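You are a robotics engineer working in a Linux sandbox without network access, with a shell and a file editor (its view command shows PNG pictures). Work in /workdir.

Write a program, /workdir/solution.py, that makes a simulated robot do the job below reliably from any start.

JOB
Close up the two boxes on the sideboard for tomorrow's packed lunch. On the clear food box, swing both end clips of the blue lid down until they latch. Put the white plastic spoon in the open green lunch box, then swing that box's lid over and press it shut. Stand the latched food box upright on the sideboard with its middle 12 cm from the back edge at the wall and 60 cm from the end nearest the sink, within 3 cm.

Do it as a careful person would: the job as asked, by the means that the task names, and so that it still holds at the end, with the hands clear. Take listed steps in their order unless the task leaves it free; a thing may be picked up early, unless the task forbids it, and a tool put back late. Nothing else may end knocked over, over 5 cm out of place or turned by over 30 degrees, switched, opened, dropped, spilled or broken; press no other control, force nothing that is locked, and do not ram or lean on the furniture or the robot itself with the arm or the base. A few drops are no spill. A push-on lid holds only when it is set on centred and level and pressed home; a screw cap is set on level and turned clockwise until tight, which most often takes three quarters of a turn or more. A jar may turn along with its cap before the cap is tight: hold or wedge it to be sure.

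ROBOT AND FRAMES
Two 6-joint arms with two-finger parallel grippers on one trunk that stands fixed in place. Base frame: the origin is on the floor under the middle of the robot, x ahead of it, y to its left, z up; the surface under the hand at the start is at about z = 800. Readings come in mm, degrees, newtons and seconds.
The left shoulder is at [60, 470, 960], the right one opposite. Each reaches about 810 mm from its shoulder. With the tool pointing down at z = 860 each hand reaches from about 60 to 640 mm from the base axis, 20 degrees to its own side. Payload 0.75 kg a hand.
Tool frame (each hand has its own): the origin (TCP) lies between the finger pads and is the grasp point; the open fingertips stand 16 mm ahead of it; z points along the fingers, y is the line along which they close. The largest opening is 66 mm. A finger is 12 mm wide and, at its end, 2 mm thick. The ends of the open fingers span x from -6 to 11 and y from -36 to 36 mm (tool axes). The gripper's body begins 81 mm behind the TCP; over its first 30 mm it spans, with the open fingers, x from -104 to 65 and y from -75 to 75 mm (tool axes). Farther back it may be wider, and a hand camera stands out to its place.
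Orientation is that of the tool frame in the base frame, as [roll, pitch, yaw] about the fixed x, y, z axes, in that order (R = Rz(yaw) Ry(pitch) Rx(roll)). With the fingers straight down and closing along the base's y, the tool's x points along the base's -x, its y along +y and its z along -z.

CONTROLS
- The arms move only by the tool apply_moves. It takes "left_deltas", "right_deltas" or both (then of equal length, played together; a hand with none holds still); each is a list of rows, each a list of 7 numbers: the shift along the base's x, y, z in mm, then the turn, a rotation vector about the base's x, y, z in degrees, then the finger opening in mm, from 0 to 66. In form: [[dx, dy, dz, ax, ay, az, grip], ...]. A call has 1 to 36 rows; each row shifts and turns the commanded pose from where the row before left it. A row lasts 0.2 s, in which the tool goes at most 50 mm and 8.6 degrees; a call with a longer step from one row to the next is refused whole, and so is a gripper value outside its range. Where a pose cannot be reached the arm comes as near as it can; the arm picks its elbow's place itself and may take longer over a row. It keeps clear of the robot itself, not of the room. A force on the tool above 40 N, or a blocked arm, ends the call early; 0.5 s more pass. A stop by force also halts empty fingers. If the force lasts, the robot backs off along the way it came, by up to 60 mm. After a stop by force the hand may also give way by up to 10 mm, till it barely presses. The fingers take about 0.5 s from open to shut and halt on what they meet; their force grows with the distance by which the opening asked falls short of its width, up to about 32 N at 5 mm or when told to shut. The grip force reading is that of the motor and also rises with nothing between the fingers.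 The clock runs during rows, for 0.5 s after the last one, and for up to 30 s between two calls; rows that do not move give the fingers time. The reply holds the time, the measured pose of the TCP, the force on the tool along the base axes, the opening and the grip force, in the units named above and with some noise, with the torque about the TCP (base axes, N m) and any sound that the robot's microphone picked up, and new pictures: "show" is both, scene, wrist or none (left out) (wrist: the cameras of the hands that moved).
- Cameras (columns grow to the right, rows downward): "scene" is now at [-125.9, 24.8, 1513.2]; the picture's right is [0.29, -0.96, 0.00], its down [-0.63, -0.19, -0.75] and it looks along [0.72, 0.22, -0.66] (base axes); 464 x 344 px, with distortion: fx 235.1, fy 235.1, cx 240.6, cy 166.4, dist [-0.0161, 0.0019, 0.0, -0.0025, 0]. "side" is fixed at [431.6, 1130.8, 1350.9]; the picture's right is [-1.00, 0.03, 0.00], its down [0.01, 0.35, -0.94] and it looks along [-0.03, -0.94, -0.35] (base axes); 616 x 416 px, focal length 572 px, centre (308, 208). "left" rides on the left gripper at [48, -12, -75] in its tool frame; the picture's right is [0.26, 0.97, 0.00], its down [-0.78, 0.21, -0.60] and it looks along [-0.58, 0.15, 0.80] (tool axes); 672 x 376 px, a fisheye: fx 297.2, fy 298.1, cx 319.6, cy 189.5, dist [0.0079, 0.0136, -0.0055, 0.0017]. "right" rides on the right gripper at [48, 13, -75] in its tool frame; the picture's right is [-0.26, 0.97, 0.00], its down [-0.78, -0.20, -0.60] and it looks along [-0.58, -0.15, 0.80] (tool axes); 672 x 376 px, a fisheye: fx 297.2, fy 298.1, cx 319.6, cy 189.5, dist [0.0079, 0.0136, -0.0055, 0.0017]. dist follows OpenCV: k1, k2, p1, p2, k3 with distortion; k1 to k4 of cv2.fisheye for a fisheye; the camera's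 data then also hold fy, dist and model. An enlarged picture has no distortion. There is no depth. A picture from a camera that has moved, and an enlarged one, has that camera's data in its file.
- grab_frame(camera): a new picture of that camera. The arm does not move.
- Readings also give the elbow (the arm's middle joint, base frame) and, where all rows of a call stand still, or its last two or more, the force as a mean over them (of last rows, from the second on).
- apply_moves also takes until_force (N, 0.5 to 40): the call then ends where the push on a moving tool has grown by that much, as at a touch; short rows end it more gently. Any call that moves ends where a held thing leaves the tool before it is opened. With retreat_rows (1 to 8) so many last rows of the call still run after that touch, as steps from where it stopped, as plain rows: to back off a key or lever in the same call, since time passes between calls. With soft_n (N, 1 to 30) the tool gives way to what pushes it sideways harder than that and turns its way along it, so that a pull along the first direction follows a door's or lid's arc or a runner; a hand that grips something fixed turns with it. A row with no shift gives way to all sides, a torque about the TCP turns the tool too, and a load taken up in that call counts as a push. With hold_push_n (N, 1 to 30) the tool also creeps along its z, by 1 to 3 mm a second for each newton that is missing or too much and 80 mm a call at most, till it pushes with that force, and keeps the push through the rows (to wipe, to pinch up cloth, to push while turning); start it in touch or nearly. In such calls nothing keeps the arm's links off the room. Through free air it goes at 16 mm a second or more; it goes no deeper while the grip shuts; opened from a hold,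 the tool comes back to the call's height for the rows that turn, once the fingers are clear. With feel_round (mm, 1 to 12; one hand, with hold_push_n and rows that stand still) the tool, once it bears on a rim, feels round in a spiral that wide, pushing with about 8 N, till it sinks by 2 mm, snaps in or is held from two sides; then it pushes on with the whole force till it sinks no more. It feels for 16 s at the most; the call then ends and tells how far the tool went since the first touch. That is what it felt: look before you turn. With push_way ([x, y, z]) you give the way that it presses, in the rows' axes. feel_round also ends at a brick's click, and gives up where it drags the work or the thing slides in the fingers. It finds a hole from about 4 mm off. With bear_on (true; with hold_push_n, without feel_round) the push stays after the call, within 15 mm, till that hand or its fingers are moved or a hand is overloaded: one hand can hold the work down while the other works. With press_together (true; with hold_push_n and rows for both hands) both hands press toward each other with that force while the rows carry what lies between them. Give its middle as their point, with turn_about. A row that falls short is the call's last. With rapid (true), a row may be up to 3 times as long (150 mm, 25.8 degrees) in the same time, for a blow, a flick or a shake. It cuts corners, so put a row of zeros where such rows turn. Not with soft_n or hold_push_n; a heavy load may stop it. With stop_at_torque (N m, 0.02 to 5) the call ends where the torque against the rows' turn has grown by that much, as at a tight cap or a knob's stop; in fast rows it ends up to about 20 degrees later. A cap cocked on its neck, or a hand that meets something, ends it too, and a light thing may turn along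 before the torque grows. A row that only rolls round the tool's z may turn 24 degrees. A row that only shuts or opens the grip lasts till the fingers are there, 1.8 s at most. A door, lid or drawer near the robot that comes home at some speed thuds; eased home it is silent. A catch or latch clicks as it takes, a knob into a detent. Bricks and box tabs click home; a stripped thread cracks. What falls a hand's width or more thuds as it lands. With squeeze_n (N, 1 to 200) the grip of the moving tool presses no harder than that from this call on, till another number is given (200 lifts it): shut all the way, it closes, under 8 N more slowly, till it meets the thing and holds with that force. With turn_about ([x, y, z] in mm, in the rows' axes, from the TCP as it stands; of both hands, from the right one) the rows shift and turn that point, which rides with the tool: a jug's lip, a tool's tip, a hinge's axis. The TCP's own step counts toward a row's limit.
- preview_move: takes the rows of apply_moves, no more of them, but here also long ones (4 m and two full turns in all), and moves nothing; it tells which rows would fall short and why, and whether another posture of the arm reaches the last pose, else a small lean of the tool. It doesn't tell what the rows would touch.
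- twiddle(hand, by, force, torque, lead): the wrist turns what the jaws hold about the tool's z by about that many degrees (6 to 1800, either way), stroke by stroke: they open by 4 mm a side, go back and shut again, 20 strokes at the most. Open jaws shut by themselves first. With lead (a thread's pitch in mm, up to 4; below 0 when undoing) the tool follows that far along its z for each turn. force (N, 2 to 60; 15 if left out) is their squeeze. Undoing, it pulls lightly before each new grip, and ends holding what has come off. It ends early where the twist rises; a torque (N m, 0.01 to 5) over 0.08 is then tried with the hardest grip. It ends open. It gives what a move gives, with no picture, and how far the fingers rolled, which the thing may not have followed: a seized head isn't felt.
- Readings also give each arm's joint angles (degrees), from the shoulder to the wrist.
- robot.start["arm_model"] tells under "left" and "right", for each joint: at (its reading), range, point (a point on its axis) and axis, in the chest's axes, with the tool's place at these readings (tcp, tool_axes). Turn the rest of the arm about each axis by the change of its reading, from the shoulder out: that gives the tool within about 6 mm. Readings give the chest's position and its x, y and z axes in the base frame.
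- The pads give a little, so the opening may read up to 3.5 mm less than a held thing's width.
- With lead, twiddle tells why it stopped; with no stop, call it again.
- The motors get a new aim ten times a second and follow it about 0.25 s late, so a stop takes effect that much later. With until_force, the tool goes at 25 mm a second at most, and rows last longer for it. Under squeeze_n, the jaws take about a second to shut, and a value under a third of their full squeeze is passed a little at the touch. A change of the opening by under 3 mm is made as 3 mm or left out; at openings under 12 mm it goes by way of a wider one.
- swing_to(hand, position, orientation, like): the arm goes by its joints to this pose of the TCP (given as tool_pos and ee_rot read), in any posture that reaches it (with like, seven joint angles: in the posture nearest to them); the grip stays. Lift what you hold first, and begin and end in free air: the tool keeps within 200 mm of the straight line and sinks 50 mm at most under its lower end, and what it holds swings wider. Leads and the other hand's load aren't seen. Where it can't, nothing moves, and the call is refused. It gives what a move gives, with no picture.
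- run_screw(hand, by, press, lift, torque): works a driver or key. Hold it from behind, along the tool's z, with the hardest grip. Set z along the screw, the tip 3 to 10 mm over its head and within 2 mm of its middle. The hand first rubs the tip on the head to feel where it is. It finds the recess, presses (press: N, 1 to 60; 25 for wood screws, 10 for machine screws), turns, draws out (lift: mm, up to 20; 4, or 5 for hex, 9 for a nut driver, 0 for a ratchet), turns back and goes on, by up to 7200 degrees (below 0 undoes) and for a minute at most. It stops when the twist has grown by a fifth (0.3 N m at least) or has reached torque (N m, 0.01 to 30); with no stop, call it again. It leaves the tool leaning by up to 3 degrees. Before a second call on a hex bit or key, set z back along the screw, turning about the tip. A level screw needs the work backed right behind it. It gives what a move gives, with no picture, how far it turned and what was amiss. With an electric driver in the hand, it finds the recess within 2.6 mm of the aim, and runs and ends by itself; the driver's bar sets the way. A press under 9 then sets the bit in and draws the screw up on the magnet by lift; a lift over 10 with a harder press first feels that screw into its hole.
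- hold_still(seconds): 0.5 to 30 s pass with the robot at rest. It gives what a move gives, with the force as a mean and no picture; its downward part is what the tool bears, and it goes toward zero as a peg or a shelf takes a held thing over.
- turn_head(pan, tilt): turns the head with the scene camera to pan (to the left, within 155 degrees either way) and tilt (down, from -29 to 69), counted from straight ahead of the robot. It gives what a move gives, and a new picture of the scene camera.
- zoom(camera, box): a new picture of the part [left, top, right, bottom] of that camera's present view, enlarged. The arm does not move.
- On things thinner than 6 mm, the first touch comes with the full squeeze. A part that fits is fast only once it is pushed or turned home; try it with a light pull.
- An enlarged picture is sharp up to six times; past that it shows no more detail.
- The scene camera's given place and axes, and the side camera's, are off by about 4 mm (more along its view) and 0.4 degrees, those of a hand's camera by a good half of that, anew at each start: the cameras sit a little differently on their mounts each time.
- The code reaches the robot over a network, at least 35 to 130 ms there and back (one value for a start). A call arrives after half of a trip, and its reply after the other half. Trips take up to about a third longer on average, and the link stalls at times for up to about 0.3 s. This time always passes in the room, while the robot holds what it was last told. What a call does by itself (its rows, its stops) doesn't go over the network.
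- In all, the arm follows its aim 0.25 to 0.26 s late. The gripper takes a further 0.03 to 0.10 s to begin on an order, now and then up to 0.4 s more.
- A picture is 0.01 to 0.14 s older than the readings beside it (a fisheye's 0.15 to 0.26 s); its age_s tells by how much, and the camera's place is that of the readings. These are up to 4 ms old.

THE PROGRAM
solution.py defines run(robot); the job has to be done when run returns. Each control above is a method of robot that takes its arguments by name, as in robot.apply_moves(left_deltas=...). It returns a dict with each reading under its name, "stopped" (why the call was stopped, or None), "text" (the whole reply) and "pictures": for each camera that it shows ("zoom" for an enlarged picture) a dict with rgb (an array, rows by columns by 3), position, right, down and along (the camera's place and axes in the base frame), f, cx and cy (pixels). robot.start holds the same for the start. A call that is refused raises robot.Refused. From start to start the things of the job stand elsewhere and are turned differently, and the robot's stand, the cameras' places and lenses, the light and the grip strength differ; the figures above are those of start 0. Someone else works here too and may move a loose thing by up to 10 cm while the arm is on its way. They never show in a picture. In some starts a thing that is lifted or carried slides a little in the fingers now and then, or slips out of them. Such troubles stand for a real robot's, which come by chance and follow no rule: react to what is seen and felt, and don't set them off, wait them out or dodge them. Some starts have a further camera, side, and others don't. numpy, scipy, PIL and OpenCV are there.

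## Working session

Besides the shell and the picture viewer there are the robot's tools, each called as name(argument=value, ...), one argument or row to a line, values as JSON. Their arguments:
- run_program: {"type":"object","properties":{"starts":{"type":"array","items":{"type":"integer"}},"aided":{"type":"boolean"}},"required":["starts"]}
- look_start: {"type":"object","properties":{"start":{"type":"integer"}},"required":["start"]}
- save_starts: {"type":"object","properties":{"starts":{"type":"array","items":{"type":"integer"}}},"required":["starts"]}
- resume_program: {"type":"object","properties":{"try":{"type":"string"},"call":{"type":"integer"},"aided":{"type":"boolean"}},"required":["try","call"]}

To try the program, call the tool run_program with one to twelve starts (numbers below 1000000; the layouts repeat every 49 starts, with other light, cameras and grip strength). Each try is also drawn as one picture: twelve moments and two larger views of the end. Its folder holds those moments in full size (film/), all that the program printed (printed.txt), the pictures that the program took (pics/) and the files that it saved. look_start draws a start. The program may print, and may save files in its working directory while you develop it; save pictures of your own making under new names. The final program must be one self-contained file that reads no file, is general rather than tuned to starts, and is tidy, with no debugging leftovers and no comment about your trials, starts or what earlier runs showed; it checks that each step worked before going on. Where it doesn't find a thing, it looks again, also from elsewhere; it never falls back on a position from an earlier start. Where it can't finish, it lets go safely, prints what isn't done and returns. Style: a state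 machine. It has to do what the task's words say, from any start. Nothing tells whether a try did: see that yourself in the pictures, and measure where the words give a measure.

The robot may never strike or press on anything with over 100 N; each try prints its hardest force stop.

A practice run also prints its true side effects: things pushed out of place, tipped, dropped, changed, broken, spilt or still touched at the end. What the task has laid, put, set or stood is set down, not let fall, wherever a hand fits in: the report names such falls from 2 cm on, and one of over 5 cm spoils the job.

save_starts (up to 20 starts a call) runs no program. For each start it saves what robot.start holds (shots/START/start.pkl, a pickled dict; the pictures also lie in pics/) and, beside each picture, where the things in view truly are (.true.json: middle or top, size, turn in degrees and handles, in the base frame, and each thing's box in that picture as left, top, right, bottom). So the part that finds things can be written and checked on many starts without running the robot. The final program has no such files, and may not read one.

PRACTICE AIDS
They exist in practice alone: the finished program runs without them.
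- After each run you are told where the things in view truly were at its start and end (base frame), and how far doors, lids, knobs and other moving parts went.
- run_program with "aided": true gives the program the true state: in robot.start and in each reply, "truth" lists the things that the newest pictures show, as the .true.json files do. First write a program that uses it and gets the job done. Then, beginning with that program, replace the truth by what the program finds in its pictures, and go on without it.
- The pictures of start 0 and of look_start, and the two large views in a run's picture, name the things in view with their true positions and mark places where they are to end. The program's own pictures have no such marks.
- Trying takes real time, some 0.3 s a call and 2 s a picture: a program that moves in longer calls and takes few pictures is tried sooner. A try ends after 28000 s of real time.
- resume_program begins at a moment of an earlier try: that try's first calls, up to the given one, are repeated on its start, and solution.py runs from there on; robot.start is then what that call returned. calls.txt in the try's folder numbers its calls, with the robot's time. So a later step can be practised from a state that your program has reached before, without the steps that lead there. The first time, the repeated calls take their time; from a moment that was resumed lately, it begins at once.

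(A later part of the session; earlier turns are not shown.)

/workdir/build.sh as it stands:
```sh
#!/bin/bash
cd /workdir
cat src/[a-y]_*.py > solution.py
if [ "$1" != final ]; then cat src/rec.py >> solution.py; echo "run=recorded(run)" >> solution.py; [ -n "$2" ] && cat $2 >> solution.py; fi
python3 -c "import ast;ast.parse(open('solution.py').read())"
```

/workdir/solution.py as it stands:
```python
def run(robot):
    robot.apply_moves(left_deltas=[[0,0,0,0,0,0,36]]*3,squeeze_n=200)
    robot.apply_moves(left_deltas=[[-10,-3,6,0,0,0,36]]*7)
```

```bash
cd /workdir && cat src/a_kin.py src/b_shapes.py
```

```text
"""Latch the food box, pack the spoon, shut the lunch box and stand the food box in its place.

Lengths are in mm and angles in degrees, in the robot's base frame unless said otherwise.
"""
from collections import Counter
from contextlib import suppress
from copy import copy
from dataclasses import dataclass
from itertools import product

import cv2
import numpy as np
from scipy.ndimage import binary_fill_holes, distance_transform_edt, map_coordinates
from scipy.optimize import least_squares
from scipy.spatial.transform import Rotation

TOP = 800.0                                 # height of the sideboard
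FROM_WALL, FROM_SINK_END = 120.0, 600.0     # where the food box is to stand
UP = np.array([0.0, 0.0, 1.0])


class Retry(Exception):
    """A step has not worked; the things are to be looked at again."""


# ---------------------------------------------------------------- geometry and kinematics

def unit(v):
    return v / np.linalg.norm(v, axis=-1, keepdims=True)


def wrap(angle):
    return (angle + 180) % 360 - 180


def turn(axis, angle):
    """Rotation matrices about x (0), y (1) or z (2)."""
    a = np.radians(np.asarray(angle, float))
    i, j = (axis + 1) % 3, (axis + 2) % 3
    R = np.zeros(a.shape + (3, 3))
    R[..., axis, axis] = 1
    R[..., i, i] = R[..., j, j] = np.cos(a)
    R[..., j, i] = np.sin(a)
    R[..., i, j] = -np.sin(a)
    return R


def from_vector(v):
    return Rotation.from_rotvec(np.radians(v)).as_matrix()


def to_vector(R):
    return np.degrees(Rotation.from_matrix(R).as_rotvec())


def transposed(R):
    return np.swapaxes(R, -1, -2)


def turned(R, v):
    return (R @ np.asarray(v, float)[..., None])[..., 0]


def xyz(x, y, z):
    return np.stack(np.broadcast_arrays(x, y, z), -1).astype(float)


def grid(*values):
    """All combinations of the values, one array for each kind."""
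    return np.array(list(product(*values)), float).T


def pointing(azimuth, tilt, roll=0.0):
    """The tool pointing down, its tip swung out by tilt toward azimuth; at roll 0 the camera hangs below."""
    return turn(2, azimuth) @ turn(1, 180 - np.asarray(tilt)) @ turn(2, roll)


SHOULDER = {"left": np.array([60.0, 470.0, 960.0]), "right": np.array([60.0, -470.0, 960.0])}
UPPER_ARM, FOREARM, HAND = 305.85, 300.0, 199.7
# Joints: base, upper arm from the vertical, elbow, forearm roll, wrist bend, tool roll.
# The limits keep off the stretched elbow and the straight wrist.
JOINT_LOW = np.array([-120.0, -60, 17, -115, 17, -170])
JOINT_HIGH = np.array([120.0, 80, 150, 115, 120, 170])
JOINT_PLAY = np.array([0.17, 0.85, 0.46, 0.2, 0.2, 0.2])     # how far friction lets each joint trail


def forward(hand, q):
    """Elbow, wrist, TCP and tool axes for joint angles."""
    upper = turn(2, q[..., 0]) @ turn(1, q[..., 1])
    fore = upper @ turn(1, q[..., 2])
    R = fore @ turn(2, q[..., 3]) @ turn(1, q[..., 4]) @ turn(2, q[..., 5])
    elbow = SHOULDER[hand] + UPPER_ARM * upper[..., 2]
    wrist = elbow + FOREARM * fore[..., 2]
    return elbow, wrist, wrist + HAND * R[..., 2], R


def inverse(hand, p, R):
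    """Joint angles for tool poses; a pose out of reach gives a straight elbow."""
    w = p - HAND * R[..., 2] - SHOULDER[hand]
    out, span = np.hypot(w[..., 0], w[..., 1]), np.linalg.norm(w, axis=-1)
    elbow = np.arccos(np.clip((span ** 2 - UPPER_ARM ** 2 - FOREARM ** 2) / (2 * UPPER_ARM * FOREARM), -1, 1))
    lean = np.arctan2(out, w[..., 2]) - np.arctan2(FOREARM * np.sin(elbow), UPPER_ARM + FOREARM * np.cos(elbow))
    base = np.arctan2(w[..., 1], w[..., 0])
    M = transposed(turn(2, np.degrees(base)) @ turn(1, np.degrees(lean + elbow))) @ R
    wrist = (np.arctan2(M[..., 1, 2], M[..., 0, 2]), np.arccos(np.clip(M[..., 2, 2], -1, 1)),
             np.arctan2(M[..., 2, 1], -M[..., 2, 0]))
    return np.degrees(np.stack([base, lean, elbow, *wrist], -1))


def joint_slack(q):
    """Degrees left to the nearest joint limit."""
    return np.minimum(q - JOINT_LOW, JOINT_HIGH - q).min(-1)


# ---------------------------------------------------------------- shapes

def block(xs, ys, zs):
    return grid(xs, ys, zs).T


def ring(half_x, half_y, radius, z):
    """Points round a level rectangle with rounded corners."""
    a = np.radians(np.concatenate([np.linspace(0, 90, 6) + k for k in (0, 90, 180, 270)]))
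    sx, sy = np.repeat([1, -1, -1, 1], 6), np.repeat([1, 1, -1, -1], 6)
    return xyz(sx * (half_x - radius) + radius * np.cos(a), sy * (half_y - radius) + radius * np.sin(a), z)


def slab_distance(points, half_x, half_y, radius, low, high):
    """Signed distance to an upright box with rounded corners."""
    flat = np.abs(points[..., :2]) - [half_x - radius, half_y - radius]
    side = np.linalg.norm(np.maximum(flat, 0), axis=-1) + np.minimum(flat.max(-1), 0) - radius
    level = np.maximum(low - points[..., 2], points[..., 2] - high)
    return np.hypot(np.maximum(side, 0), np.maximum(level, 0)) + np.minimum(np.maximum(side, level), 0)


def hand_parts(gap):
    """Convex parts of a gripper in its tool frame: fingers and their slides first, then the body."""
    finger = np.vstack([block((-3, 9), (0, 2.5), (16,)), block((-18, 26), (0, 22), (-44,))]) + [0, gap / 2, 0]
    slide = block((-18, 26), (-5, 22), (-84, -44)) + [0, gap / 2, 0]
    return [finger, finger * [1, -1, 1], slide, slide * [1, -1, 1],
            block((-22, 32), (-75, 75), (-108, -81)), block((-108, -56), (-23, 23), (-140, -82)),
            block((36, 65), (-22, 22), (-98, -72)), block((-30, 30), (-30, 30), (-200, -108))]


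def hand_points(gap):
    """Points over the gripper's surface; each part is a frustum on four lower and four upper corners."""
    points = []
    for part in hand_parts(gap):
        corners = part[np.lexsort((part[:, 1], part[:, 0], part[:, 2]))].reshape(2, 2, 2, 3)
        counts = np.ceil(np.ptp(part, axis=0)[[2, 0, 1]] / (11 if part[:, 2].max() > 0 else 24)).astype(int)
        t = grid(*(np.linspace(0, 1, n + 1) for n in counts)).T
        t = t[((t == 0) | (t == 1)).any(1)]
        weights = np.stack([1 - t, t], -1)
        points.append(np.einsum("ni,nj,nk,ijkd->nd", weights[:, 0], weights[:, 1], weights[:, 2], corners))
    return np.vstack(points)


def arm_parts(arm):
    """Convex parts of a whole arm as it stands, the fingers first."""
    elbow, wrist = forward(arm.name, arm.q)[:2]
    bulk = block((-42, 42), (-42, 42), (-42, 55))
    links = [np.vstack([a + bulk, b + bulk]) for a, b in ((wrist, elbow), (elbow, SHOULDER[arm.name]))]
    return [part @ arm.R.T + arm.p for part in hand_parts(arm.gap)] + links


class Thing:
    """A thing on the sideboard; its state is x, y, yaw and the angles of its hinges."""

    def __init__(self, state):
        self.state = np.array(state, float)
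        self.origin = np.array([*self.state[:2], TOP])
        self.yaw, self.angles = self.state[2], self.state[3:]
        self.R = turn(2, self.yaw)

    def world(self, points):
        return np.asarray(points, float) @ self.R.T + self.origin

    def local(self, points):
        return (points - self.origin) @ self.R

    def parts(self):
        return [self.world(part) for part in self.shape()]

    def moved(self, place, swivel=0.0):
        return type(self)([*place[:2], self.yaw + swivel, *self.angles])

    def bulk(self):
        """Points along a box's edges and round its foot."""
        edges = np.vstack([np.linspace(part, np.roll(part, 1, 0), 4).reshape(-1, 3) for part in self.parts()])
        return np.vstack([edges, self.world(self.FOOT)])


class FoodBox(Thing):
    """Its x runs from clip to clip; the outline that is looked for is that of the blue lid."""

    name = "food box"
    guesses = [(yaw, a, a) for yaw in range(0, 180, 15) for a in (100, 0)]
    limits, least_overlap = (0, 100), 0.88
    HINGE, CLIP, LID_TOP = np.array([86.5, 0, 63]), 22.5, 68.0
    LID = np.vstack([ring(84.5, 49, 27.5, 50.8), ring(84.5, 49, 27.5, 65.5), ring(81.5, 46, 24.5, LID_TOP)])
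    FOOT = ring(78, 43, 24, 5)

    def shape(self):
        flap, hook = block((-1, 1), (-25.5, 25.5), (-self.CLIP, 1)), block((-7, 0), (-21, 21), (-19, -17))
        return [self.LID] + [(part @ turn(1, -angle).T + self.HINGE) * [end, 1, 1]
                             for end, angle in zip((-1, 1), self.angles) for part in (flap, hook)]

    def spots(self):
        """Where fingertips may bear to slide the box."""
        return block((0,), (0,), (self.LID_TOP,))

    def distance(self, points):
        local = self.local(points)
        reach = self.HINGE[0] + self.CLIP * np.sin(np.radians(min(self.angles.max(), 90)))
        return np.minimum(slab_distance(local, 85, 50, 28, 0, 68), slab_distance(local, reach, 25, 1, 50, 67))

    @staticmethod
    def mask(rgb):
        return colour_mask(rgb, 2)


class LunchBox(Thing):
    """Its x runs along the hinge, which lies on its +y side."""

    name = "lunch box"
    guesses = [(yaw, a) for yaw in range(0, 360, 15) for a in (105, 70, 0)]
    limits, least_overlap = (0, 105), 0.88
    HINGE, RIM, LID_TOP = np.array([0, 72.0, 43]), 43.0, 71.5
    FOOT = ring(98.7, 62.9, 24, 5)
    TRAY = np.vstack([ring(105, 69, 24, RIM), FOOT, ring(95.7, 59.9, 21, 0)])
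    LID = np.vstack([ring(105, 69, 24, RIM), ring(101.9, 65.8, 24, 66.2), ring(92, 56, 14, LID_TOP)])
    TAB = block((-27, 27), (-74, -67), (46, 52))
    KNUCKLE = block((-75, 75), (64, 77), (40, 47))

    def swung(self, points, angle):
        """Points of the shut lid, carried along to where it is open by an angle."""
        return turned(turn(0, -np.asarray(angle)), points - self.HINGE) + self.HINGE

    def shape(self):
        return [self.TRAY, self.KNUCKLE, self.swung(self.LID, self.angles[0]), self.swung(self.TAB, self.angles[0])]

    def spots(self):
        """Where fingertips may bear to slide the box: on its floor while it is open, else on its lid."""
        if self.angles[0] > 15:
            return block((-40, 0, 40), range(-36, 37, 12), (4,))
        return block((0,), (0,), (self.LID_TOP,))

    @staticmethod
    def outside(local):
        """How far points lie outside the tray's inner walls, seen from above."""
        return slab_distance(local, 98, 62, 22, -500, 500)

    def contains(self, spoon):
        return self.outside(self.local(np.vstack(spoon.parts()))).max() < 6

    def tray_distance(self, points):
        local = self.local(points)
        return np.maximum(slab_distance(local, 105, 69, 24, 0, self.RIM), -self.outside(local))

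    def lid_distance(self, points, angle):
        local = (self.local(points) - self.HINGE) @ turn(0, -angle) + self.HINGE
        shell = np.maximum(slab_distance(local, 101, 65, 20, 46, 68) - 3, -slab_distance(local, 101, 65, 22, -500, 68))
        return np.minimum(shell, slab_distance(local + [0, 70, 0], 27, 4, 1, 43, 52))

    def distance(self, points):
        return np.minimum(self.tray_distance(points), self.lid_distance(points, self.angles[0]))

    @staticmethod
    def mask(rgb):
        return colour_mask(rgb, 1)


class Spoon(Thing):
    """Its x runs from the handle to the bowl."""

    name = "spoon"
    guesses = [(yaw,) for yaw in range(0, 360, 8)]
    limits, least_overlap = (0, 0), 0.72
    ROUND = np.radians(np.arange(0, 360, 20))
    BOWL = np.vstack([xyz(52 + 27.5 * np.cos(ROUND), 17.2 * np.sin(ROUND), 9.5 + np.cos(ROUND)), xyz(52, [-6, 6], 1)])
    WAIST = block((-20,), (-4.7, 4.7), (6, 8))
    HANDLE = np.vstack([block((-78.5,), (-3, 3), (0, 2)), block((-73,), (-6.8, 6.8), (0, 2)), WAIST])
    NECK = np.vstack([WAIST, block((29,), (-3, 3), (9.5, 11.5))])

    def shape(self):
        return [self.BOWL, self.HANDLE, self.NECK]

    def distance(self, points):
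        return slab_distance(self.local(points), 79, 14, 12, 0, 12)

    @staticmethod
    def mask(rgb):
        return white_mask(rgb)
```

```bash
cd /workdir && cat src/c_cam.py src/d_see.py src/d_zroom.py src/rec.py; cat brief.py show.sh
```

```text
# ---------------------------------------------------------------- pictures

class Camera:
    """A picture with its camera model."""

    def __init__(self, picture):
        self.rgb = np.asarray(picture["rgb"])
        self.position = np.array(picture["position"], float)
        u, _, v = np.linalg.svd(np.array([picture["right"], picture["down"], picture["along"]], float))
        self.axes = u @ v
        self.focal = np.array([picture["f"], picture.get("fy", picture["f"])], float)
        self.centre = np.array([picture["cx"], picture["cy"]], float)
        self.dist = np.array(picture.get("dist", [0.0] * 5), float)
        self.fisheye = picture.get("model") == "fisheye"

    def corrected(self, about, error):
        """This picture as taken by a hand that stands off its reading by a shift and a turn."""
        camera, R = copy(self), from_vector(error[3:])
        camera.position, camera.axes = about + error[:3] + R @ (self.position - about), self.axes @ R.T
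        return camera

    def project(self, points):
        x, y, z = np.moveaxis((points - self.position) @ self.axes.T, -1, 0)
        if self.fisheye:
            r = np.maximum(np.hypot(x, y), 1e-9)
            angle = np.arctan2(r, z)
            gain = angle * np.polyval([*self.dist[3::-1], 1], np.minimum(angle, 1.4) ** 2) / r
            u, v = x * gain, y * gain
        else:
            k1, k2, p1, p2, k3 = self.dist
            a, b = np.clip(x / np.maximum(z, 1), -3, 3), np.clip(y / np.maximum(z, 1), -3, 3)
            r2 = np.minimum(a * a + b * b, 2.5)
            gain = 1 + r2 * (k1 + r2 * (k2 + r2 * k3))
            u = a * gain + 2 * p1 * a * b + p2 * (r2 + 2 * a * a)
            v = b * gain + 2 * p2 * a * b + p1 * (r2 + 2 * b * b)
        return np.stack([u, v], -1) * self.focal + self.centre

    def on_plane(self, pixels, height):
        """Where the rays through some pixels meet a level plane."""
        flat = ((np.asarray(pixels, float) - self.centre) / self.focal).reshape(-1, 1, 2)
        undistort = cv2.fisheye.undistortPoints if self.fisheye else cv2.undistortPoints
        rays = xyz(*undistort(flat, np.eye(3), self.dist).reshape(-1, 2).T, 1) @ self.axes
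        return self.position + rays * ((height - self.position[2]) / np.minimum(rays[:, 2:], -1e-3))

    def sample(self, image, points):
        pixels = self.project(points)
        return map_coordinates(image, [pixels[..., 1] - 0.5, pixels[..., 0] - 0.5], order=1)


HAND_SPREAD = np.array([8.0, 8, 8, 3, 3, 3])       # how far a hand tends to stand off its reading, as shift and turn


def smooth(rgb):
    return cv2.GaussianBlur(rgb.astype(np.float32), (0, 0), 0.8)


def grown(mask, pixels):
    return cv2.dilate(mask.astype(np.uint8), np.ones((2 * pixels + 1,) * 2, np.uint8)) > 0


def colour_mask(rgb, channel):
    image = smooth(rgb)
    return (image[..., channel] - np.delete(image, channel, 2).max(2)) / (image[..., channel] + 8) > 0.15


def white_mask(rgb):
    """What is much whiter than its surroundings and not broad."""
    white = smooth(rgb).min(2)
    ground = cv2.medianBlur(white.astype(np.uint8), 2 * (rgb.shape[1] // 8) + 1).astype(np.float32)
    peak = cv2.dilate(white, np.ones((7, 7), np.uint8))
    return (white > 1.45 * ground + 12) & (white > 0.5 * (ground + peak))


def patches(mask, least):
    count, labels, stats, _ = cv2.connectedComponentsWithStats(mask.astype(np.uint8))
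    return [labels == k for k in range(1, count) if stats[k, cv2.CC_STAT_AREA] >= least]


def outline(parts, eye):
    """The edge of a union of convex parts seen from an eye, as weights on their stacked corners."""
    corners = np.vstack(parts)
    ahead = unit(corners.mean(0) - eye)
    side = unit(np.cross(ahead, [0.3, 0.2, 1]))
    seen = (corners - eye) @ np.array([side, np.cross(ahead, side), ahead]).T
    flat = (1000 * seen[:, :2] / np.maximum(seen[:, 2:], 1)).astype(np.float32)
    firsts = np.cumsum([0] + [len(part) for part in parts])
    hulls = [a + cv2.convexHull(flat[a:b], returnPoints=False).ravel() for a, b in zip(firsts, firsts[1:])]
    single, loops, bare = np.eye(len(corners)), [], []
    for hull in hulls:
        loops.append(np.vstack([np.linspace(single[i], single[j], int(np.linalg.norm(corners[i] - corners[j]) / 4) + 1,
                                            endpoint=False) for i, j in zip(hull, np.roll(hull, -1))]))
        at = loops[-1] @ corners - eye
        at = 1000 * at @ np.array([side, np.cross(ahead, side)]).T / np.maximum(at @ ahead, 1)[:, None]
        free = np.ones(len(at), bool)
        for other in hulls:
            if other is not hull and len(other) > 2:
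                edges = unit(flat[np.roll(other, -1)] - flat[other] + 1e-6)
                offsets = at[:, None] - flat[other]
                free &= (edges[:, 0] * offsets[..., 1] - edges[:, 1] * offsets[..., 0]).min(1) < 0.3
        bare.append(loops[-1][free])
    return np.vstack(bare)


def silhouette(parts, camera):
    image = np.zeros(camera.rgb.shape[:2], np.uint8)
    for part in parts:
        if camera.fisheye:
            part = np.linspace(part[:, None], part[None], 5).reshape(-1, 3)
        part = part[(part - camera.position) @ camera.axes[2] > 4]
        if len(part) > 2:
            hull = cv2.convexHull(np.round(8 * (camera.project(part) - 0.5)).astype(np.int32))
            cv2.fillConvexPoly(image, hull, 1, shift=3)
    return image > 0


class Sight:
    """A thing's colour mask in one picture, less what stands in front of it, for fitting an outline."""

    def __init__(self, camera, mask, blockers=()):
        self.camera = camera
        self.hidden = grown(silhouette(blockers, camera), 9)
        self.hidden[:3] = self.hidden[-3:] = self.hidden[:, :3] = self.hidden[:, -3:] = True
        if camera.fisheye:
            rows, columns = np.indices(mask.shape)
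            self.hidden |= np.hypot(columns - camera.centre[0], rows - camera.centre[1]) > 1.06 * camera.focal[0]
        self.mask = binary_fill_holes(mask)
        edge = self.mask & grown(~self.mask, 1) & ~self.hidden
        depth = cv2.distanceTransform((~edge).astype(np.uint8), cv2.DIST_L2, 5).astype(float)
        self.distance = np.clip(np.where(self.mask, -depth, depth) - 0.5, -200, 200)

    def visible(self, points):
        return self.camera.sample((~self.hidden).astype(np.float32), points) > 0.99

    def match(self, parts):
        """Overlap of a model with the mask, from 0 to 1, and the share of the model that is in view."""
        model = silhouette(parts, self.camera)
        shown = model & ~self.hidden
        near = grown(model, int(0.12 * np.sqrt(model.sum())) + 2) & self.mask & ~self.hidden
        edge = outline(parts, self.camera.position) @ np.vstack(parts)
        return (shown & near).sum() / max((shown | near).sum(), 1), self.visible(edge).mean()

    def fit(self, model, start, spread):
        """The values near start, within about their spread, for which model(values) best fits the mask."""
        values = np.array(start, float)
        for scale in (20, 10, 5, 2.5, 1.5, 1.5):
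            parts = model(values)
            weights = outline(parts, self.camera.position)
            weights = weights[self.visible(weights @ np.vstack(parts))]

            def misfit(trial):
                pixels = self.camera.project(weights @ np.vstack(model(trial))) - 0.5
                off = map_coordinates(self.distance, pixels.T[::-1], order=1, mode="nearest")
                return np.r_[np.sign(off) * scale * np.sqrt(np.log1p((off / scale) ** 2)), 5 * (trial - start) / spread]

            steps = np.diag(np.minimum(spread, 10) / 50)
            values = least_squares(misfit, values, max_nfev=10, xtol=1e-4, ftol=1e-3, jac=lambda at: np.array(
                [(misfit(at + d) - misfit(at - d)) / (2 * d.max()) for d in steps]).T).x
        return values


class Eye:
    """A hand's camera in its tool frame, for telling beforehand what it would see."""

    def __init__(self, camera, arm):
        self.camera = copy(camera)
        self.camera.position, self.camera.axes = (camera.position - arm.p) @ arm.R, camera.axes @ arm.R
        self.sights = {}

    def doubt(self, thing, pose, gap):
        """By about how many mm the TCP's place stays uncertain after a look at a thing from a pose."""
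        if gap not in self.sights:
            self.sights[gap] = Sight(self.camera, np.zeros(self.camera.rgb.shape[:2], bool), hand_parts(gap)[:4])
        parts = [(part - pose[0]) @ pose[1] for part in thing.parts()]
        edge = outline(parts, self.camera.position) @ np.vstack(parts)
        along = np.roll(edge, -1, 0) - edge
        across = unit(np.cross(edge - self.camera.position, along) + 1e-9)
        used = self.sights[gap].visible(edge) & (np.linalg.norm(along, axis=1) < 5)
        rows = np.c_[across, np.radians(np.cross(edge, across))][used]
        return np.sqrt(np.trace(np.linalg.inv(rows.T @ rows / 10 + np.diag(HAND_SPREAD ** -2))[:3, :3]))


def fitted(thing, sight):
    kind = type(thing)
    spread = np.array([150, 150, 100] + [50] * len(thing.angles), float)
    state = sight.fit(lambda values: kind(values).parts(), thing.state, spread)
    return kind(np.r_[state[:3], np.clip(state[3:], *kind.limits)])


def search(kind, camera, blockers=(), yaw=None):
    """Poses in which a thing may lie in a picture, the likeliest first; given a yaw, only those near it."""
    mask, found = kind.mask(camera.rgb), []
    sight = Sight(camera, mask, blockers)
    height = TOP + np.vstack(kind([0, 0, *kind.guesses[-1]]).shape())[:, 2].mean()
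    for patch in patches(mask & ~sight.hidden, 25):
        spots = camera.on_plane(np.argwhere(patch)[:, ::-1] + 0.5, height)
        middle, trials = spots.mean(0), []
        if not (150 < middle[0] < 950 and abs(middle[1]) < 750 and 60 < np.ptp(spots, axis=0).max() < 600):
            continue
        for guess in kind.guesses:
            if yaw is not None and abs(wrap(guess[0] - yaw)) > 60:
                continue
            thing = kind([*middle[:2], *guess])
            for _ in range(2):
                pixels = np.argwhere(silhouette(thing.parts(), camera) & ~sight.hidden)[:, ::-1] + 0.5
                if len(pixels):
                    thing = kind([*(thing.origin + middle - camera.on_plane(pixels, height).mean(0))[:2], *guess])
            model = silhouette(thing.parts(), camera) & ~sight.hidden
            trials.append(((model & patch).sum() / (model | patch).sum(), thing))
        trials.sort(key=lambda trial: -trial[0])
        found += [fitted(thing, sight) for overlap, thing in trials[:4] if overlap > 0.35]
    return sorted(found, key=lambda thing: -sight.match(thing.parts())[0])


def wood_mask(camera, things):
    """Where a picture has the sideboard's reddish colour, which is sampled round the things on it."""
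    image = smooth(camera.rgb)
    redness = (image[..., 0] - image[..., 1]) / (image[..., 0] + image[..., 1] + 8)
    around = xyz(*grid(range(-150, 151, 15), range(-150, 151, 15)), 0)
    samples = np.array([camera.sample(redness, thing.origin + around) for thing in things])
    wood = np.median(samples[samples != 0])
    return redness > 0.4 * wood + 0.6 * np.median(redness[redness < wood - 0.04])


def commonest(values):
    """The middle of the densest 10 mm of some values, and how many lie there."""
    near = np.abs(values[:, None] - values) < 5
    best = near[near.sum(1).argmax()]
    return values[best].mean(), best.sum()


class Room(Thing):
    """The sideboard, framed at the corner of its back edge (x = 0) and its sink end (y = 0)."""

    DEPTH, CELL = 420, 10.0
    MAP_CORNER = np.array([-DEPTH, -1100.0, 0])
    clutter = None

    @classmethod
    def find(cls, camera, things, blockers):
        xs, ys = np.arange(150, 1100, 2.0), np.arange(-500, 900, 2.0)
        plane = xyz(xs[:, None], ys, TOP)
        wood = (camera.sample(wood_mask(camera, things).astype(float), plane) > 0.5).astype(np.uint8)
        wood = max(patches(cv2.morphologyEx(wood, cv2.MORPH_OPEN, np.ones((7, 7), np.uint8)), 1), key=np.sum, default=None)
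        if wood is None:
            return None
        covered = grown(silhouette([*blockers, *(part for thing in things for part in thing.parts())], camera), 3)
        free = camera.sample((~covered).astype(float), plane) > 0.5
        back = np.array([plane[np.flatnonzero(line)[-1], j] for j, line in enumerate(wood.T)
                         if line.any() and free[np.flatnonzero(line)[-1], j]])[::3]
        end = np.array([plane[i, np.flatnonzero(line)[-1]] for i, line in enumerate(wood)
                        if line.any() and free[i, np.flatnonzero(line)[-1]]])
        if min(len(back), len(end)) < 40:
            return None
        yaw = max(np.arange(-20, 20.1, 0.5), key=lambda a: commonest(back @ turn(2, a)[:, 0])[1])
        depth = back @ turn(2, yaw)[:, 0]
        back = back[np.abs(depth - commonest(depth)[0]) < 7]
        R = turn(2, -np.degrees(np.arctan(np.polyfit(back[:, 1], back[:, 0], 1)[0])))
        x = (back @ R[:, 0]).mean()
        end = end[np.abs(end @ R[:, 0] - x + 200) < 180]
        if len(back) < 30 or len(end) < 30:
            return None
        y, count = commonest(end @ R[:, 1])
        return cls([*(R @ [x, y, 0])[:2], to_vector(R)[2]]) if count >= 25 else None

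    def map_clutter(self, camera, things, blockers):
        """What is neither wood, nor smooth wall, nor a thing of the job is taken to stand on the top."""
        light = np.log(cv2.GaussianBlur(camera.rgb.astype(np.float32), (0, 0), 1.2).mean(2) + 15)
        even = np.hypot(*np.gradient(light)) < 0.016
        labels = cv2.connectedComponents(even.astype(np.uint8), connectivity=4)[1]
        pixels = camera.project(self.world(xyz(0, *grid(range(-1000, 0, 40), (260, 300))))).astype(int)
        pixels = np.clip(pixels, 0, np.array(labels.shape[::-1]) - 1)
        wall = even & np.isin(labels, labels[pixels[:, 1], pixels[:, 0]])
        known = [np.vstack([part, part * [1, 1, 0] + TOP * UP]) for thing in things for part in thing.parts()]
        solid = ~(wood_mask(camera, things) | grown(wall, 2) | grown(silhouette([*known, *blockers], camera), 3))
        solid = cv2.morphologyEx(solid.astype(np.uint8), cv2.MORPH_OPEN, np.ones((5, 5), np.uint8)).astype(float)
        cells = self.MAP_CORNER + self.CELL * np.moveaxis(np.indices((43, 116, 32)), 0, -1)
        column = np.cumprod(camera.sample(solid, self.world(cells)) > 0.5, axis=2) > 0
        on_top = (cells[..., 0] > 20 - self.DEPTH) & (cells[..., 0] < -20) & (cells[..., 1] < -20)
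        lowered = np.roll(column & (cells[..., 2] >= 60), -6, axis=2)       # a thing's far side shows above its near one
        filled = on_top & (lowered | column[..., 2:3] & (cells[..., 2] <= 50)) & (cells[..., 2] <= 180)
        filled[0, 0, 0] = True
        self.clutter = self.CELL * distance_transform_edt(~filled) - 20

    def goal(self):
        return self.world([-FROM_WALL, -FROM_SINK_END, 0])

    def distance(self, points):
        """To the wall, the cupboard over the sideboard, its handles and the other things on the top."""
        local = self.local(points)
        fixed = np.minimum.reduce([-local[..., 0], slab_distance(local + [0, 700, 0], 340, 405, 1, 452, 2000),
                                   slab_distance(local + [0, 700, 0], 385, 60, 1, 480, 2000)])
        cells = (local - self.MAP_CORNER) / self.CELL
        inside = np.clip(cells, 0, np.array(self.clutter.shape) - 1)
        other = map_coordinates(self.clutter, np.moveaxis(inside, -1, 0), order=1)
        return np.minimum(fixed, other + self.CELL * np.linalg.norm(cells - inside, axis=-1))


import pickle, sys, traceback
class Recorder:
    def __init__(s, robot):
        s.robot=robot; s.start=robot.start; s.Refused=robot.Refused; s.log=[(('start',{}),dict(robot.start))]; s.T={}; s.n=0; s.take(robot.start); s.verbose=True
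    def take(s,r):
        for t in r.get('truth',[]) or []:
            if t['name']=='lid' and t['size'][0]<100: continue
            s.T[t['name']]=t
    def state(s):
        T=s.T; o=''
        for n,k in(('food box','F'),('lunch box','L'),('plastic spoon','S')):
            if n in T: o+=' %s%s y%d t%s'%(k,[int(x) for x in T[n]['centre']],T[n]['yaw'],T[n]['tilt'])
        for n,k in(('left food box clip','c'),('right food box clip','c'),('lunch box lid','LL')):
            if n in T: o+=' %s%s'%(k,T[n]['now'])
        return o.replace(', ',',')
    def __getattr__(s,name):
        f=getattr(s.robot,name)
        def g(**kw):
            s.n+=1; r=f(**kw); s.take(r); s.log.append(((name,kw),dict(r)))
            if name in('apply_moves','hold_still'):
                o='#%d t%.0f'%(s.n,r['t'])
                for h in('left','right'):
                    if h+'_deltas' in kw: o+=' %s%d %s F%s g%.0f'%(h[0],len(kw[h+'_deltas']),[round(x) for x in r[h+'_tool_pos']],[round(x) for x in r[h+'_force']],r[h+'_finger_gap'])
                print(o.replace(', ',','),*[f'{k}={v}' for k,v in kw.items() if 'deltas' not in k],'|'+s.state())
                for line in r['text'].split('\n'):
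                    if line.strip() and not line.startswith(('left_','right_','t:','chest','head','left joints','right joints','stops so far')): print('   !',line[:200])
            else: print('#%d'%s.n,name,kw)
            return r
        return g
def recorded(main):
    def run(robot):
        out=sys.stdout; sys.stdout=open('out.txt','w',buffering=1); R=Recorder(robot)
        np.set_printoptions(suppress=True,precision=1,linewidth=200)
        try: main(R)
        except Exception: traceback.print_exc(file=sys.stdout); print(traceback.format_exc()[-600:],file=out)
        finally:
            pickle.dump(R.log,open('log.pkl','wb')); sys.stdout=out
    return run
"""One compact block per run: states, trouble, sounds, and the true end."""
import sys,glob,re,pickle,numpy as np
for d in sorted(sum([glob.glob('/workdir/runs/'+a+'*') for a in sys.argv[1:]],[])):
    o=[]; st=None; first=None; prev=''
    for l in open(d+'/out.txt'):
        l=l.strip()
        if l.startswith('=='): o.append(l[3:].replace('latch_clips','LATCH').replace('take_spoon','TAKE').replace('lay_spoon','LAY').replace('swing_lid','SWING').replace('press_lid','PRESS').replace('stand_food_box','STAND').replace('survey','S'))
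        elif l.startswith('#'):
            prev=l
            if '|' in l and 'F[' in l.split('|')[1]: st=l.split('|')[1]; first=first or st
        elif l.startswith('!'):
            m=re.search(r'hold_push_n=(\d+)',prev); n=prev.split()[0]
            t=l[2:].replace('heard: ','').replace('the force on the tool passed its limit at','F').replace('(the readings are from after the stop); the commanded pose is now the measured one','').replace('stopped in row','stop')
            o.append('<%s%s %s>'%(n,'p'+m.group(1) if m else '',t[:90].strip()))
        elif l.startswith(('Looking','Not done','The job','make room','off','push','Traceback','File','*')) or 'Error' in l: o.append('['+re.sub(r' +',' ',l.replace('np.float64',''))[:110]+']')
    print(d.split('/')[-1],' '.join(o)); 
    if st: print('    ',first,'\n    ',st)
#!/bin/bash
# show.sh RUNDIR_PREFIX [from-pattern]
for d in /workdir/runs/$1*; do echo "##### $d"; grep -v "zoom\|grab_frame" $d/out.txt | sed -n "/${2:-.}/,\$p" | python3 /workdir/squeeze.py; done
```

```bash
cd /workdir && ./build.sh && wc -l solution.py
```

```text
1439 solution.py
```

run_program(
  starts=[107,98,99,100,103,112],
  aided=true,
)

```text
start 107: the program ran to its end; ended at 189 s after 95 calls; force stops 0; side effects: none; picture: runs/019_start107/film.png
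truly, at the start (base frame, mm): left food box clip middle [500.0, -167.0, 863.0], turned to 100.0 degrees (shut 0.0, open 100.0); right food box clip middle [500.0, 27.0, 863.0], turned to 100.0 degrees (shut 0.0, open 100.0); plastic spoon middle [403.0, 226.0, 806.0], turned 133.0 degrees; lunch box middle [572.0, 238.0, 821.0], turned 86.0 degrees; lunch box lid middle [460.0, 245.0, 910.0], turned to 105.0 degrees (shut 0.0, open 105.0); food box middle [500.0, -70.0, 830.0], turned 90.0 degrees; sideboard top top [538.0, -150.0, 800.0], turned -90.0 degrees; napkin middle [499.0, -671.0, 801.0], its own corners [[347.0, -531.0, 801.0], [359.0, -812.0, 802.0], [642.0, -806.0, 801.0], [631.0, -524.0, 801.0]], 100% lying open; lid middle [648.0, -450.0, 907.0], turned -95.0 degrees; dial middle [690.0, -570.0, 848.0], turned to 0.0 degrees (shut 0.0, open 355.0); lid middle [500.0, -70.0, 859.0], turned 90.0 degrees; kitchen timer middle [690.0, -570.0, 817.0], turned 90.0 degrees; tea tin middle [648.0, -450.0, 856.0], turned -95.0 degrees
truly, at the end (base frame, mm): left food box clip middle [621.0, -130.0, 852.0], turned to 0.0 degrees (shut 0.0, open 100.0); right food box clip middle [617.0, 40.0, 852.0], turned to 0.0 degrees (shut 0.0, open 100.0); plastic spoon middle [561.0, 237.0, 810.0], turned 77.0 degrees; lunch box middle [573.0, 238.0, 822.0], turned 86.0 degrees; lunch box lid middle [576.0, 237.0, 867.0], turned to -0.0 degrees (shut 0.0, open 105.0); food box middle [619.0, -45.0, 830.0], turned 91.0 degrees; sideboard top top [538.0, -150.0, 800.0], turned -90.0 degrees; napkin middle [499.0, -671.0, 801.0], its own corners [[347.0, -531.0, 801.0], [359.0, -812.0, 802.0], [642.0, -806.0, 801.0], [631.0, -524.0, 801.0]], 100% lying open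; lid middle [648.0, -450.0, 907.0], turned -95.0 degrees; tea tin middle [648.0, -450.0, 856.0], turned -95.0 degrees; cereal bowl middle [650.0, 470.0, 834.0], turned 90.0 degrees
truly, parts that move: left food box clip turns from 0 (shut) to 100 (open) degrees: 100 at the start, -0 to 100 on the way, 0 at the end; right food box clip turns from 0 (shut) to 100 (open) degrees: 100 at the start, 0 to 100 on the way, 0 at the end; lunch box lid turns from 0 (shut) to 105 (open) degrees: 105 at the start, -0 to 105 on the way, -0 at the end; dial turns from 0 (shut) to 355 (open) degrees: 0 at the start, 0 to 0 on the way, 0 at the end; top sideboard drawer slides from 0 (shut) to 308 (open) mm: 0 at the start, 0 to 0 on the way, 0 at the end; left sideboard door turns from 0 (shut) to 108 (open) degrees: 0 at the start, 0 to 0 on the way, 0 at the end

start 98: the program ran to its end; ended at 326 s after 175 calls; force stops 2, the hardest at 40 N; side effects: lunch box was pushed out of place; picture: runs/019_start98/film.png
truly, at the start (base frame, mm): left food box clip middle [450.0, -167.0, 863.0], turned to 100.0 degrees (shut 0.0, open 100.0); right food box clip middle [450.0, 27.0, 863.0], turned to 100.0 degrees (shut 0.0, open 100.0); plastic spoon middle [382.0, 255.0, 806.0], turned -20.0 degrees; lunch box middle [555.0, 191.0, 821.0], turned -87.0 degrees; lunch box lid middle [667.0, 197.0, 910.0], turned to 105.0 degrees (shut 0.0, open 105.0); food box middle [450.0, -70.0, 830.0], turned 90.0 degrees; sideboard top top [488.0, -150.0, 800.0], turned -90.0 degrees; lid middle [450.0, -70.0, 859.0], turned 90.0 degrees; fragrant rice box middle [598.0, -310.0, 885.0], turned -90.0 degrees
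truly, at the end (base frame, mm): left food box clip middle [435.0, -153.0, 852.0], turned to 0.0 degrees (shut 0.0, open 100.0); right food box clip middle [433.0, 17.0, 852.0], turned to 0.0 degrees (shut 0.0, open 100.0); plastic spoon middle [458.0, 202.0, 810.0], turned 115.0 degrees; lunch box middle [457.0, 203.0, 822.0], turned -83.0 degrees; lunch box lid middle [455.0, 203.0, 867.0], turned to -0.0 degrees (shut 0.0, open 105.0); food box middle [434.0, -68.0, 830.0], turned 91.0 degrees; sideboard top top [488.0, -150.0, 800.0], turned -90.0 degrees; lid middle [598.0, -450.0, 907.0], turned -95.0 degrees; napkin middle [449.0, -671.0, 801.0], its own corners [[297.0, -531.0, 801.0], [309.0, -812.0, 802.0], [592.0, -806.0, 801.0], [581.0, -524.0, 801.0]], 100% lying open; tea tin middle [598.0, -450.0, 856.0], turned -95.0 degrees; cereal bowl middle [600.0, 470.0, 834.0], turned 90.0 degrees; fragrant rice box middle [598.0, -310.0, 885.0], turned -90.0 degrees; dial middle [640.0, -570.0, 848.0], turned to 0.0 degrees (shut 0.0, open 355.0)
truly, parts that move: left food box clip turns from 0 (shut) to 100 (open) degrees: 100 at the start, -0 to 100 on the way, 0 at the end; right food box clip turns from 0 (shut) to 100 (open) degrees: 100 at the start, -0 to 100 on the way, 0 at the end; lunch box lid turns from 0 (shut) to 105 (open) degrees: 105 at the start, -0 to 105 on the way, -0 at the end; dial turns from 0 (shut) to 355 (open) degrees: 0 at the start, 0 to 0 on the way, 0 at the end; top sideboard drawer slides from 0 (shut) to 308 (open) mm: 0 at the start, 0 to 0 on the way, 0 at the end; left sideboard door turns from 0 (shut) to 108 (open) degrees: 0 at the start, 0 to 0 on the way, 0 at the end

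start 99: the program ran to its end; ended at 395 s after 206 calls; force stops 0; side effects: lunch box was pushed out of place; picture: runs/019_start99/film.png
truly, at the start (base frame, mm): left food box clip middle [550.0, -267.0, 863.0], turned to 100.0 degrees (shut 0.0, open 100.0); right food box clip middle [550.0, -73.0, 863.0], turned to 100.0 degrees (shut 0.0, open 100.0); plastic spoon middle [419.0, 143.0, 806.0], turned 118.0 degrees; lunch box middle [609.0, 147.0, 821.0], turned -102.0 degrees; lunch box lid middle [718.0, 124.0, 910.0], turned to 105.0 degrees (shut 0.0, open 105.0); food box middle [550.0, -170.0, 830.0], turned 90.0 degrees; napkin middle [549.0, -771.0, 801.0], its own corners [[397.0, -631.0, 801.0], [409.0, -912.0, 802.0], [692.0, -906.0, 801.0], [681.0, -624.0, 801.0]], 100% lying open; lid middle [550.0, -170.0, 859.0], turned 90.0 degrees
truly, at the end (base frame, mm): left food box clip middle [520.0, -222.0, 852.0], turned to 0.0 degrees (shut 0.0, open 100.0); right food box clip middle [518.0, -52.0, 852.0], turned to 0.0 degrees (shut 0.0, open 100.0); plastic spoon middle [480.0, 92.0, 810.0], turned 71.0 degrees; lunch box middle [471.0, 91.0, 822.0], turned -108.0 degrees; lunch box lid middle [469.0, 91.0, 867.0], turned to -0.0 degrees (shut 0.0, open 105.0); food box middle [519.0, -137.0, 830.0], turned 91.0 degrees; kettle switch middle [401.0, 853.0, 948.0], turned to 0.0 degrees (shut 0.0, open 14.0)
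truly, parts that move: left food box clip turns from 0 (shut) to 100 (open) degrees: 100 at the start, -0 to 100 on the way, 0 at the end; right food box clip turns from 0 (shut) to 100 (open) degrees: 100 at the start, -0 to 100 on the way, 0 at the end; lunch box lid turns from 0 (shut) to 105 (open) degrees: 105 at the start, -0 to 105 on the way, -0 at the end; kettle switch turns from 0 (shut) to 14 (open) degrees: 0 at the start, 0 to 0 on the way, 0 at the end; top sideboard drawer slides from 0 (shut) to 308 (open) mm: 0 at the start, 0 to 0 on the way, 0 at the end; left sideboard door turns from 0 (shut) to 108 (open) degrees: 0 at the start, 0 to 0 on the way, 0 at the end

start 100: the program ran to its end; ended at 206 s after 111 calls; force stops 0; side effects: none; picture: runs/019_start100/film.png
truly, at the start (base frame, mm): left food box clip middle [450.0, -267.0, 863.0], turned to 100.0 degrees (shut 0.0, open 100.0); right food box clip middle [450.0, -73.0, 863.0], turned to 100.0 degrees (shut 0.0, open 100.0); plastic spoon middle [321.0, 206.0, 806.0], turned -67.0 degrees; lunch box middle [522.0, 100.0, 821.0], turned -89.0 degrees; lunch box lid middle [634.0, 102.0, 910.0], turned to 105.0 degrees (shut 0.0, open 105.0); food box middle [450.0, -170.0, 830.0], turned 90.0 degrees; sideboard top top [488.0, -250.0, 800.0], turned -90.0 degrees; lid middle [450.0, -170.0, 859.0], turned 90.0 degrees
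truly, at the end (base frame, mm): left food box clip middle [574.0, -239.0, 852.0], turned to 0.0 degrees (shut 0.0, open 100.0); right food box clip middle [568.0, -69.0, 852.0], turned to 0.0 degrees (shut 0.0, open 100.0); plastic spoon middle [520.0, 94.0, 810.0], turned 91.0 degrees; lunch box middle [517.0, 94.0, 821.0], turned -90.0 degrees; lunch box lid middle [514.0, 94.0, 867.0], turned to -0.0 degrees (shut 0.0, open 105.0); food box middle [571.0, -154.0, 830.0], turned 92.0 degrees; sideboard top top [488.0, -250.0, 800.0], turned -90.0 degrees; lid middle [598.0, -550.0, 907.0], turned -95.0 degrees; fragrant rice box middle [598.0, -410.0, 885.0], turned -90.0 degrees; tea tin middle [598.0, -550.0, 856.0], turned -95.0 degrees; kettle switch middle [301.0, 853.0, 948.0], turned to 0.0 degrees (shut 0.0, open 14.0); cereal bowl middle [600.0, 370.0, 834.0], turned 90.0 degrees; napkin middle [449.0, -771.0, 801.0], its own corners [[297.0, -631.0, 801.0], [309.0, -912.0, 802.0], [592.0, -906.0, 801.0], [581.0, -624.0, 801.0]], 100% lying open; kettle middle [398.0, 877.0, 1024.0], turned -90.0 degrees
truly, parts that move: left food box clip turns from 0 (shut) to 100 (open) degrees: 100 at the start, -0 to 100 on the way, 0 at the end; right food box clip turns from 0 (shut) to 100 (open) degrees: 100 at the start, -0 to 100 on the way, 0 at the end; lunch box lid turns from 0 (shut) to 105 (open) degrees: 105 at the start, -0 to 105 on the way, -0 at the end; kettle switch turns from 0 (shut) to 14 (open) degrees: 0 at the start, 0 to 0 on the way, 0 at the end; top sideboard drawer slides from 0 (shut) to 308 (open) mm: 0 at the start, 0 to 0 on the way, 0 at the end; dial turns from 0 (shut) to 355 (open) degrees: 0 at the start, 0 to 0 on the way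, 0 at the end; left sideboard door turns from 0 (shut) to 108 (open) degrees: 0 at the start, 0 to 0 on the way, 0 at the end

start 103: the program ran to its end; ended at 204 s after 98 calls; force stops 0; side effects: none; picture: runs/019_start103/film.png
truly, at the start (base frame, mm): left food box clip middle [500.0, -217.0, 863.0], turned to 100.0 degrees (shut 0.0, open 100.0); right food box clip middle [500.0, -23.0, 863.0], turned to 100.0 degrees (shut 0.0, open 100.0); plastic spoon middle [415.0, 240.0, 806.0], turned -25.0 degrees; lunch box middle [593.0, 159.0, 821.0], turned 80.0 degrees; lunch box lid middle [483.0, 178.0, 910.0], turned to 105.0 degrees (shut 0.0, open 105.0); food box middle [500.0, -120.0, 830.0], turned 90.0 degrees; sideboard top top [538.0, -200.0, 800.0], turned -90.0 degrees; lid middle [500.0, -120.0, 859.0], turned 90.0 degrees
truly, at the end (base frame, mm): left food box clip middle [620.0, -187.0, 852.0], turned to 0.0 degrees (shut 0.0, open 100.0); right food box clip middle [634.0, -18.0, 852.0], turned to 0.0 degrees (shut 0.0, open 100.0); plastic spoon middle [591.0, 164.0, 810.0], turned -80.0 degrees; lunch box middle [595.0, 159.0, 822.0], turned 80.0 degrees; lunch box lid middle [597.0, 158.0, 867.0], turned to -0.0 degrees (shut 0.0, open 105.0); food box middle [627.0, -102.0, 830.0], turned 85.0 degrees; sideboard top top [538.0, -200.0, 800.0], turned -90.0 degrees; lid middle [648.0, -500.0, 907.0], turned -95.0 degrees; napkin middle [499.0, -721.0, 801.0], its own corners [[347.0, -581.0, 801.0], [359.0, -862.0, 802.0], [642.0, -856.0, 801.0], [631.0, -574.0, 801.0]], 100% lying open; tea tin middle [648.0, -500.0, 856.0], turned -95.0 degrees; kettle switch middle [351.0, 903.0, 948.0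], turned to 0.0 degrees (shut 0.0, open 14.0); fragrant rice box middle [648.0, -360.0, 885.0], turned -90.0 degrees
truly, parts that move: left food box clip turns from 0 (shut) to 100 (open) degrees: 100 at the start, -0 to 100 on the way, 0 at the end; right food box clip turns from 0 (shut) to 100 (open) degrees: 100 at the start, -0 to 100 on the way, 0 at the end; lunch box lid turns from 0 (shut) to 105 (open) degrees: 105 at the start, -0 to 105 on the way, -0 at the end; kettle switch turns from 0 (shut) to 14 (open) degrees: 0 at the start, 0 to 0 on the way, 0 at the end; top sideboard drawer slides from 0 (shut) to 308 (open) mm: 0 at the start, 0 to 0 on the way, 0 at the end; dial turns from 0 (shut) to 355 (open) degrees: 0 at the start, 0 to 0 on the way, 0 at the end; left sideboard door turns from 0 (shut) to 108 (open) degrees: 0 at the start, 0 to 0 on the way, 0 at the end

start 112: the program ran to its end; ended at 196 s after 103 calls; force stops 0; side effects: none; picture: runs/019_start112/film.png
truly, at the start (base frame, mm): left food box clip middle [450.0, -267.0, 863.0], turned to 100.0 degrees (shut 0.0, open 100.0); right food box clip middle [450.0, -73.0, 863.0], turned to 100.0 degrees (shut 0.0, open 100.0); plastic spoon middle [320.0, 111.0, 806.0], turned -83.0 degrees; lunch box middle [483.0, 25.0, 821.0], turned 2.0 degrees; lunch box lid middle [479.0, 137.0, 910.0], turned to 105.0 degrees (shut 0.0, open 105.0); food box middle [450.0, -170.0, 830.0], turned 90.0 degrees; lid middle [450.0, -170.0, 859.0], turned 90.0 degrees
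truly, at the end (base frame, mm): left food box clip middle [579.0, -232.0, 852.0], turned to 0.0 degrees (shut 0.0, open 100.0); right food box clip middle [569.0, -62.0, 852.0], turned to 0.0 degrees (shut 0.0, open 100.0); plastic spoon middle [474.0, 36.0, 810.0], turned -161.0 degrees; lunch box middle [484.0, 26.0, 821.0], turned 2.0 degrees; lunch box lid middle [484.0, 23.0, 867.0], turned to -0.0 degrees (shut 0.0, open 105.0); food box middle [574.0, -147.0, 830.0], turned 93.0 degrees; sideboard top top [488.0, -250.0, 800.0], turned -90.0 degrees; lid middle [598.0, -550.0, 907.0], turned -95.0 degrees; fragrant rice box middle [598.0, -410.0, 885.0], turned -90.0 degrees; kettle switch middle [301.0, 853.0, 948.0], turned to 0.0 degrees (shut 0.0, open 14.0); tea tin middle [598.0, -550.0, 856.0], turned -95.0 degrees; cereal bowl middle [600.0, 370.0, 834.0], turned 90.0 degrees; napkin middle [449.0, -771.0, 801.0], its own corners [[297.0, -631.0, 801.0], [309.0, -912.0, 802.0], [592.0, -906.0, 801.0], [581.0, -624.0, 801.0]], 100% lying open; kettle middle [398.0, 877.0, 1024.0], turned -90.0 degrees
truly, parts that move: left food box clip turns from 0 (shut) to 100 (open) degrees: 100 at the start, -0 to 100 on the way, 0 at the end; right food box clip turns from 0 (shut) to 100 (open) degrees: 100 at the start, -0 to 100 on the way, 0 at the end; lunch box lid turns from 0 (shut) to 105 (open) degrees: 105 at the start, -0 to 105 on the way, -0 at the end; kettle switch turns from 0 (shut) to 14 (open) degrees: 0 at the start, 0 to 0 on the way, 0 at the end; top sideboard drawer slides from 0 (shut) to 308 (open) mm: 0 at the start, 0 to 0 on the way, 0 at the end; dial turns from 0 (shut) to 355 (open) degrees: 0 at the start, 0 to 0 on the way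, 0 at the end; left sideboard door turns from 0 (shut) to 108 (open) degrees: 0 at the start, 0 to 0 on the way, 0 at the end
```

```bash
cd /workdir && python3 brief.py 019
```

```text
019_start100 S LATCH [make room food box [0. 0. 0.]] <#22 click> <#23 click> LATCH TAKE LAY SWING [make room lunch box [-90. 0. 0.]] SWING [make room lunch box [0. 0. 0.]] SWING PRESS <#81p12 click> PRESS return_lunch_box [off home [86.4 -7.3 0. ] 0] return_lunch_box [off home [4.6 5.1 0. ] 1] STAND [off [129. 6.3 0. ]] STAND [off [-0.5 -7.2 0. ]] [The job is done.]
      F[450,-170,830] y90 t0 L[522,100,821] y-89 t0 S[321,206,806] y-67 t0 c100.0 c100.0 LL105.0 
      F[571,-154,830] y92 t0 L[517,94,821] y-90 t0 S[520,94,810] y91 t0 c0.0 c0.0 LL-0.0
019_start103 S LATCH [make room food box [-60. -40. 0.]] LATCH [make room food box [0. 0. 0.]] <#33 click, click> LATCH TAKE LAY SWING [make room lunch box [0. 0. 0.]] SWING PRESS <#81p12 click> PRESS return_lunch_box [off home [-0.8 0.8 0. ] -1] STAND [off [189.5 65.4 0. ]] STAND [off [-0.9 6.7 0. ]] [The job is done.]
      F[500,-120,830] y90 t0 L[593,159,821] y80 t0 S[415,240,806] y-25 t0 c100.0 c100.0 LL105.0 
      F[627,-102,830] y85 t0 L[595,159,822] y80 t0 S[591,164,810] y-80 t0 c0.0 c0.0 LL-0.0
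019_start107 S LATCH [make room food box [0. 0. 0.]] <#22 click> <#29 click> <#29 stop 4 (left hand): the arm was blocked (hand on something outside); the commanded pose is> LATCH TAKE LAY SWING [make room lunch box [0. 0. 0.]] SWING PRESS <#78p12 click> PRESS return_lunch_box [off home [0.1 0. 0. ] -1] STAND [off [128.7 25.8 0. ]] STAND [off [5.9 1.9 0. ]] [The job is done.]
      F[500,-70,830] y90 t0 L[572,238,821] y86 t0 S[403,226,806] y133 t0 c100.0 c100.0 LL105.0 
      F[619,-45,830] y91 t0 L[573,238,822] y86 t0 S[561,237,810] y77 t0 c0.0 c0.0 LL-0.0
019_start112 S LATCH [make room food box [ 0. -40. 0.]] LATCH [make room food box [0. 0. 0.]] <#35 click> <#36 click> LATCH TAKE LAY SWING [make room lunch box [0. 0. 0.]] SWING PRESS <#82p12 click> PRESS return_lunch_box [off home [-0.1 -1. 0. ] 0] STAND [off [137.2 58.2 0. ]] STAND [off [ 1. -0.6 0. ]] [The job is done.]
      F[450,-170,830] y90 t0 L[483,25,821] y2 t0 S[320,111,806] y-83 t0 c100.0 c100.0 LL105.0 
      F[574,-147,830] y93 t0 L[484,26,821] y2 t0 S[474,36,810] y-161 t0 c0.0 c0.0 LL-0.0
019_start98 S LATCH [make room food box [0. 0. 0.]] <#24 click> <#25 click> LATCH TAKE LAY SWING [make room lunch box [-120. 40. 0.]] SWING [make room lunch box [0. 0. 0.]] SWING PRESS <#85 click> PRESS PRESS PRESS <#132p30 stop 12 (left hand): F 40 N> PRESS PRESS <#159p30 stop 12 (left hand): F 40 N> PRESS [Not done: shutting the lunch box; standing the food box in its place.]
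      F[450,-70,830] y90 t0 L[555,191,821] y-87 t0 S[382,255,806] y-20 t0 c100.0 c100.0 LL105.0 
      F[434,-68,830] y91 t0 L[457,203,822] y-83 t0 S[458,202,810] y115 t0 c0.0 c0.0 LL-0.0
019_start99 S LATCH [make room food box [-30. 40. 0.]] LATCH [make room food box [0. 0. 0.]] <#33 click> <#35 click> LATCH TAKE LAY SWING [make room lunch box [-120. -80. 0.]] SWING [make room lunch box [0. 0. 0.]] SWING PRESS <#95 click> PRESS PRESS PRESS PRESS PRESS PRESS [Not done: shutting the lunch box; standing the food box in its place.]
      F[550,-170,830] y90 t0 L[609,147,821] y-102 t0 S[419,143,806] y118 t0 c100.0 c100.0 LL105.0 
      F[519,-137,830] y91 t0 L[471,91,822] y-108 t0 S[480,92,810] y71 t0 c0.0 c0.0 LL-0.0
```

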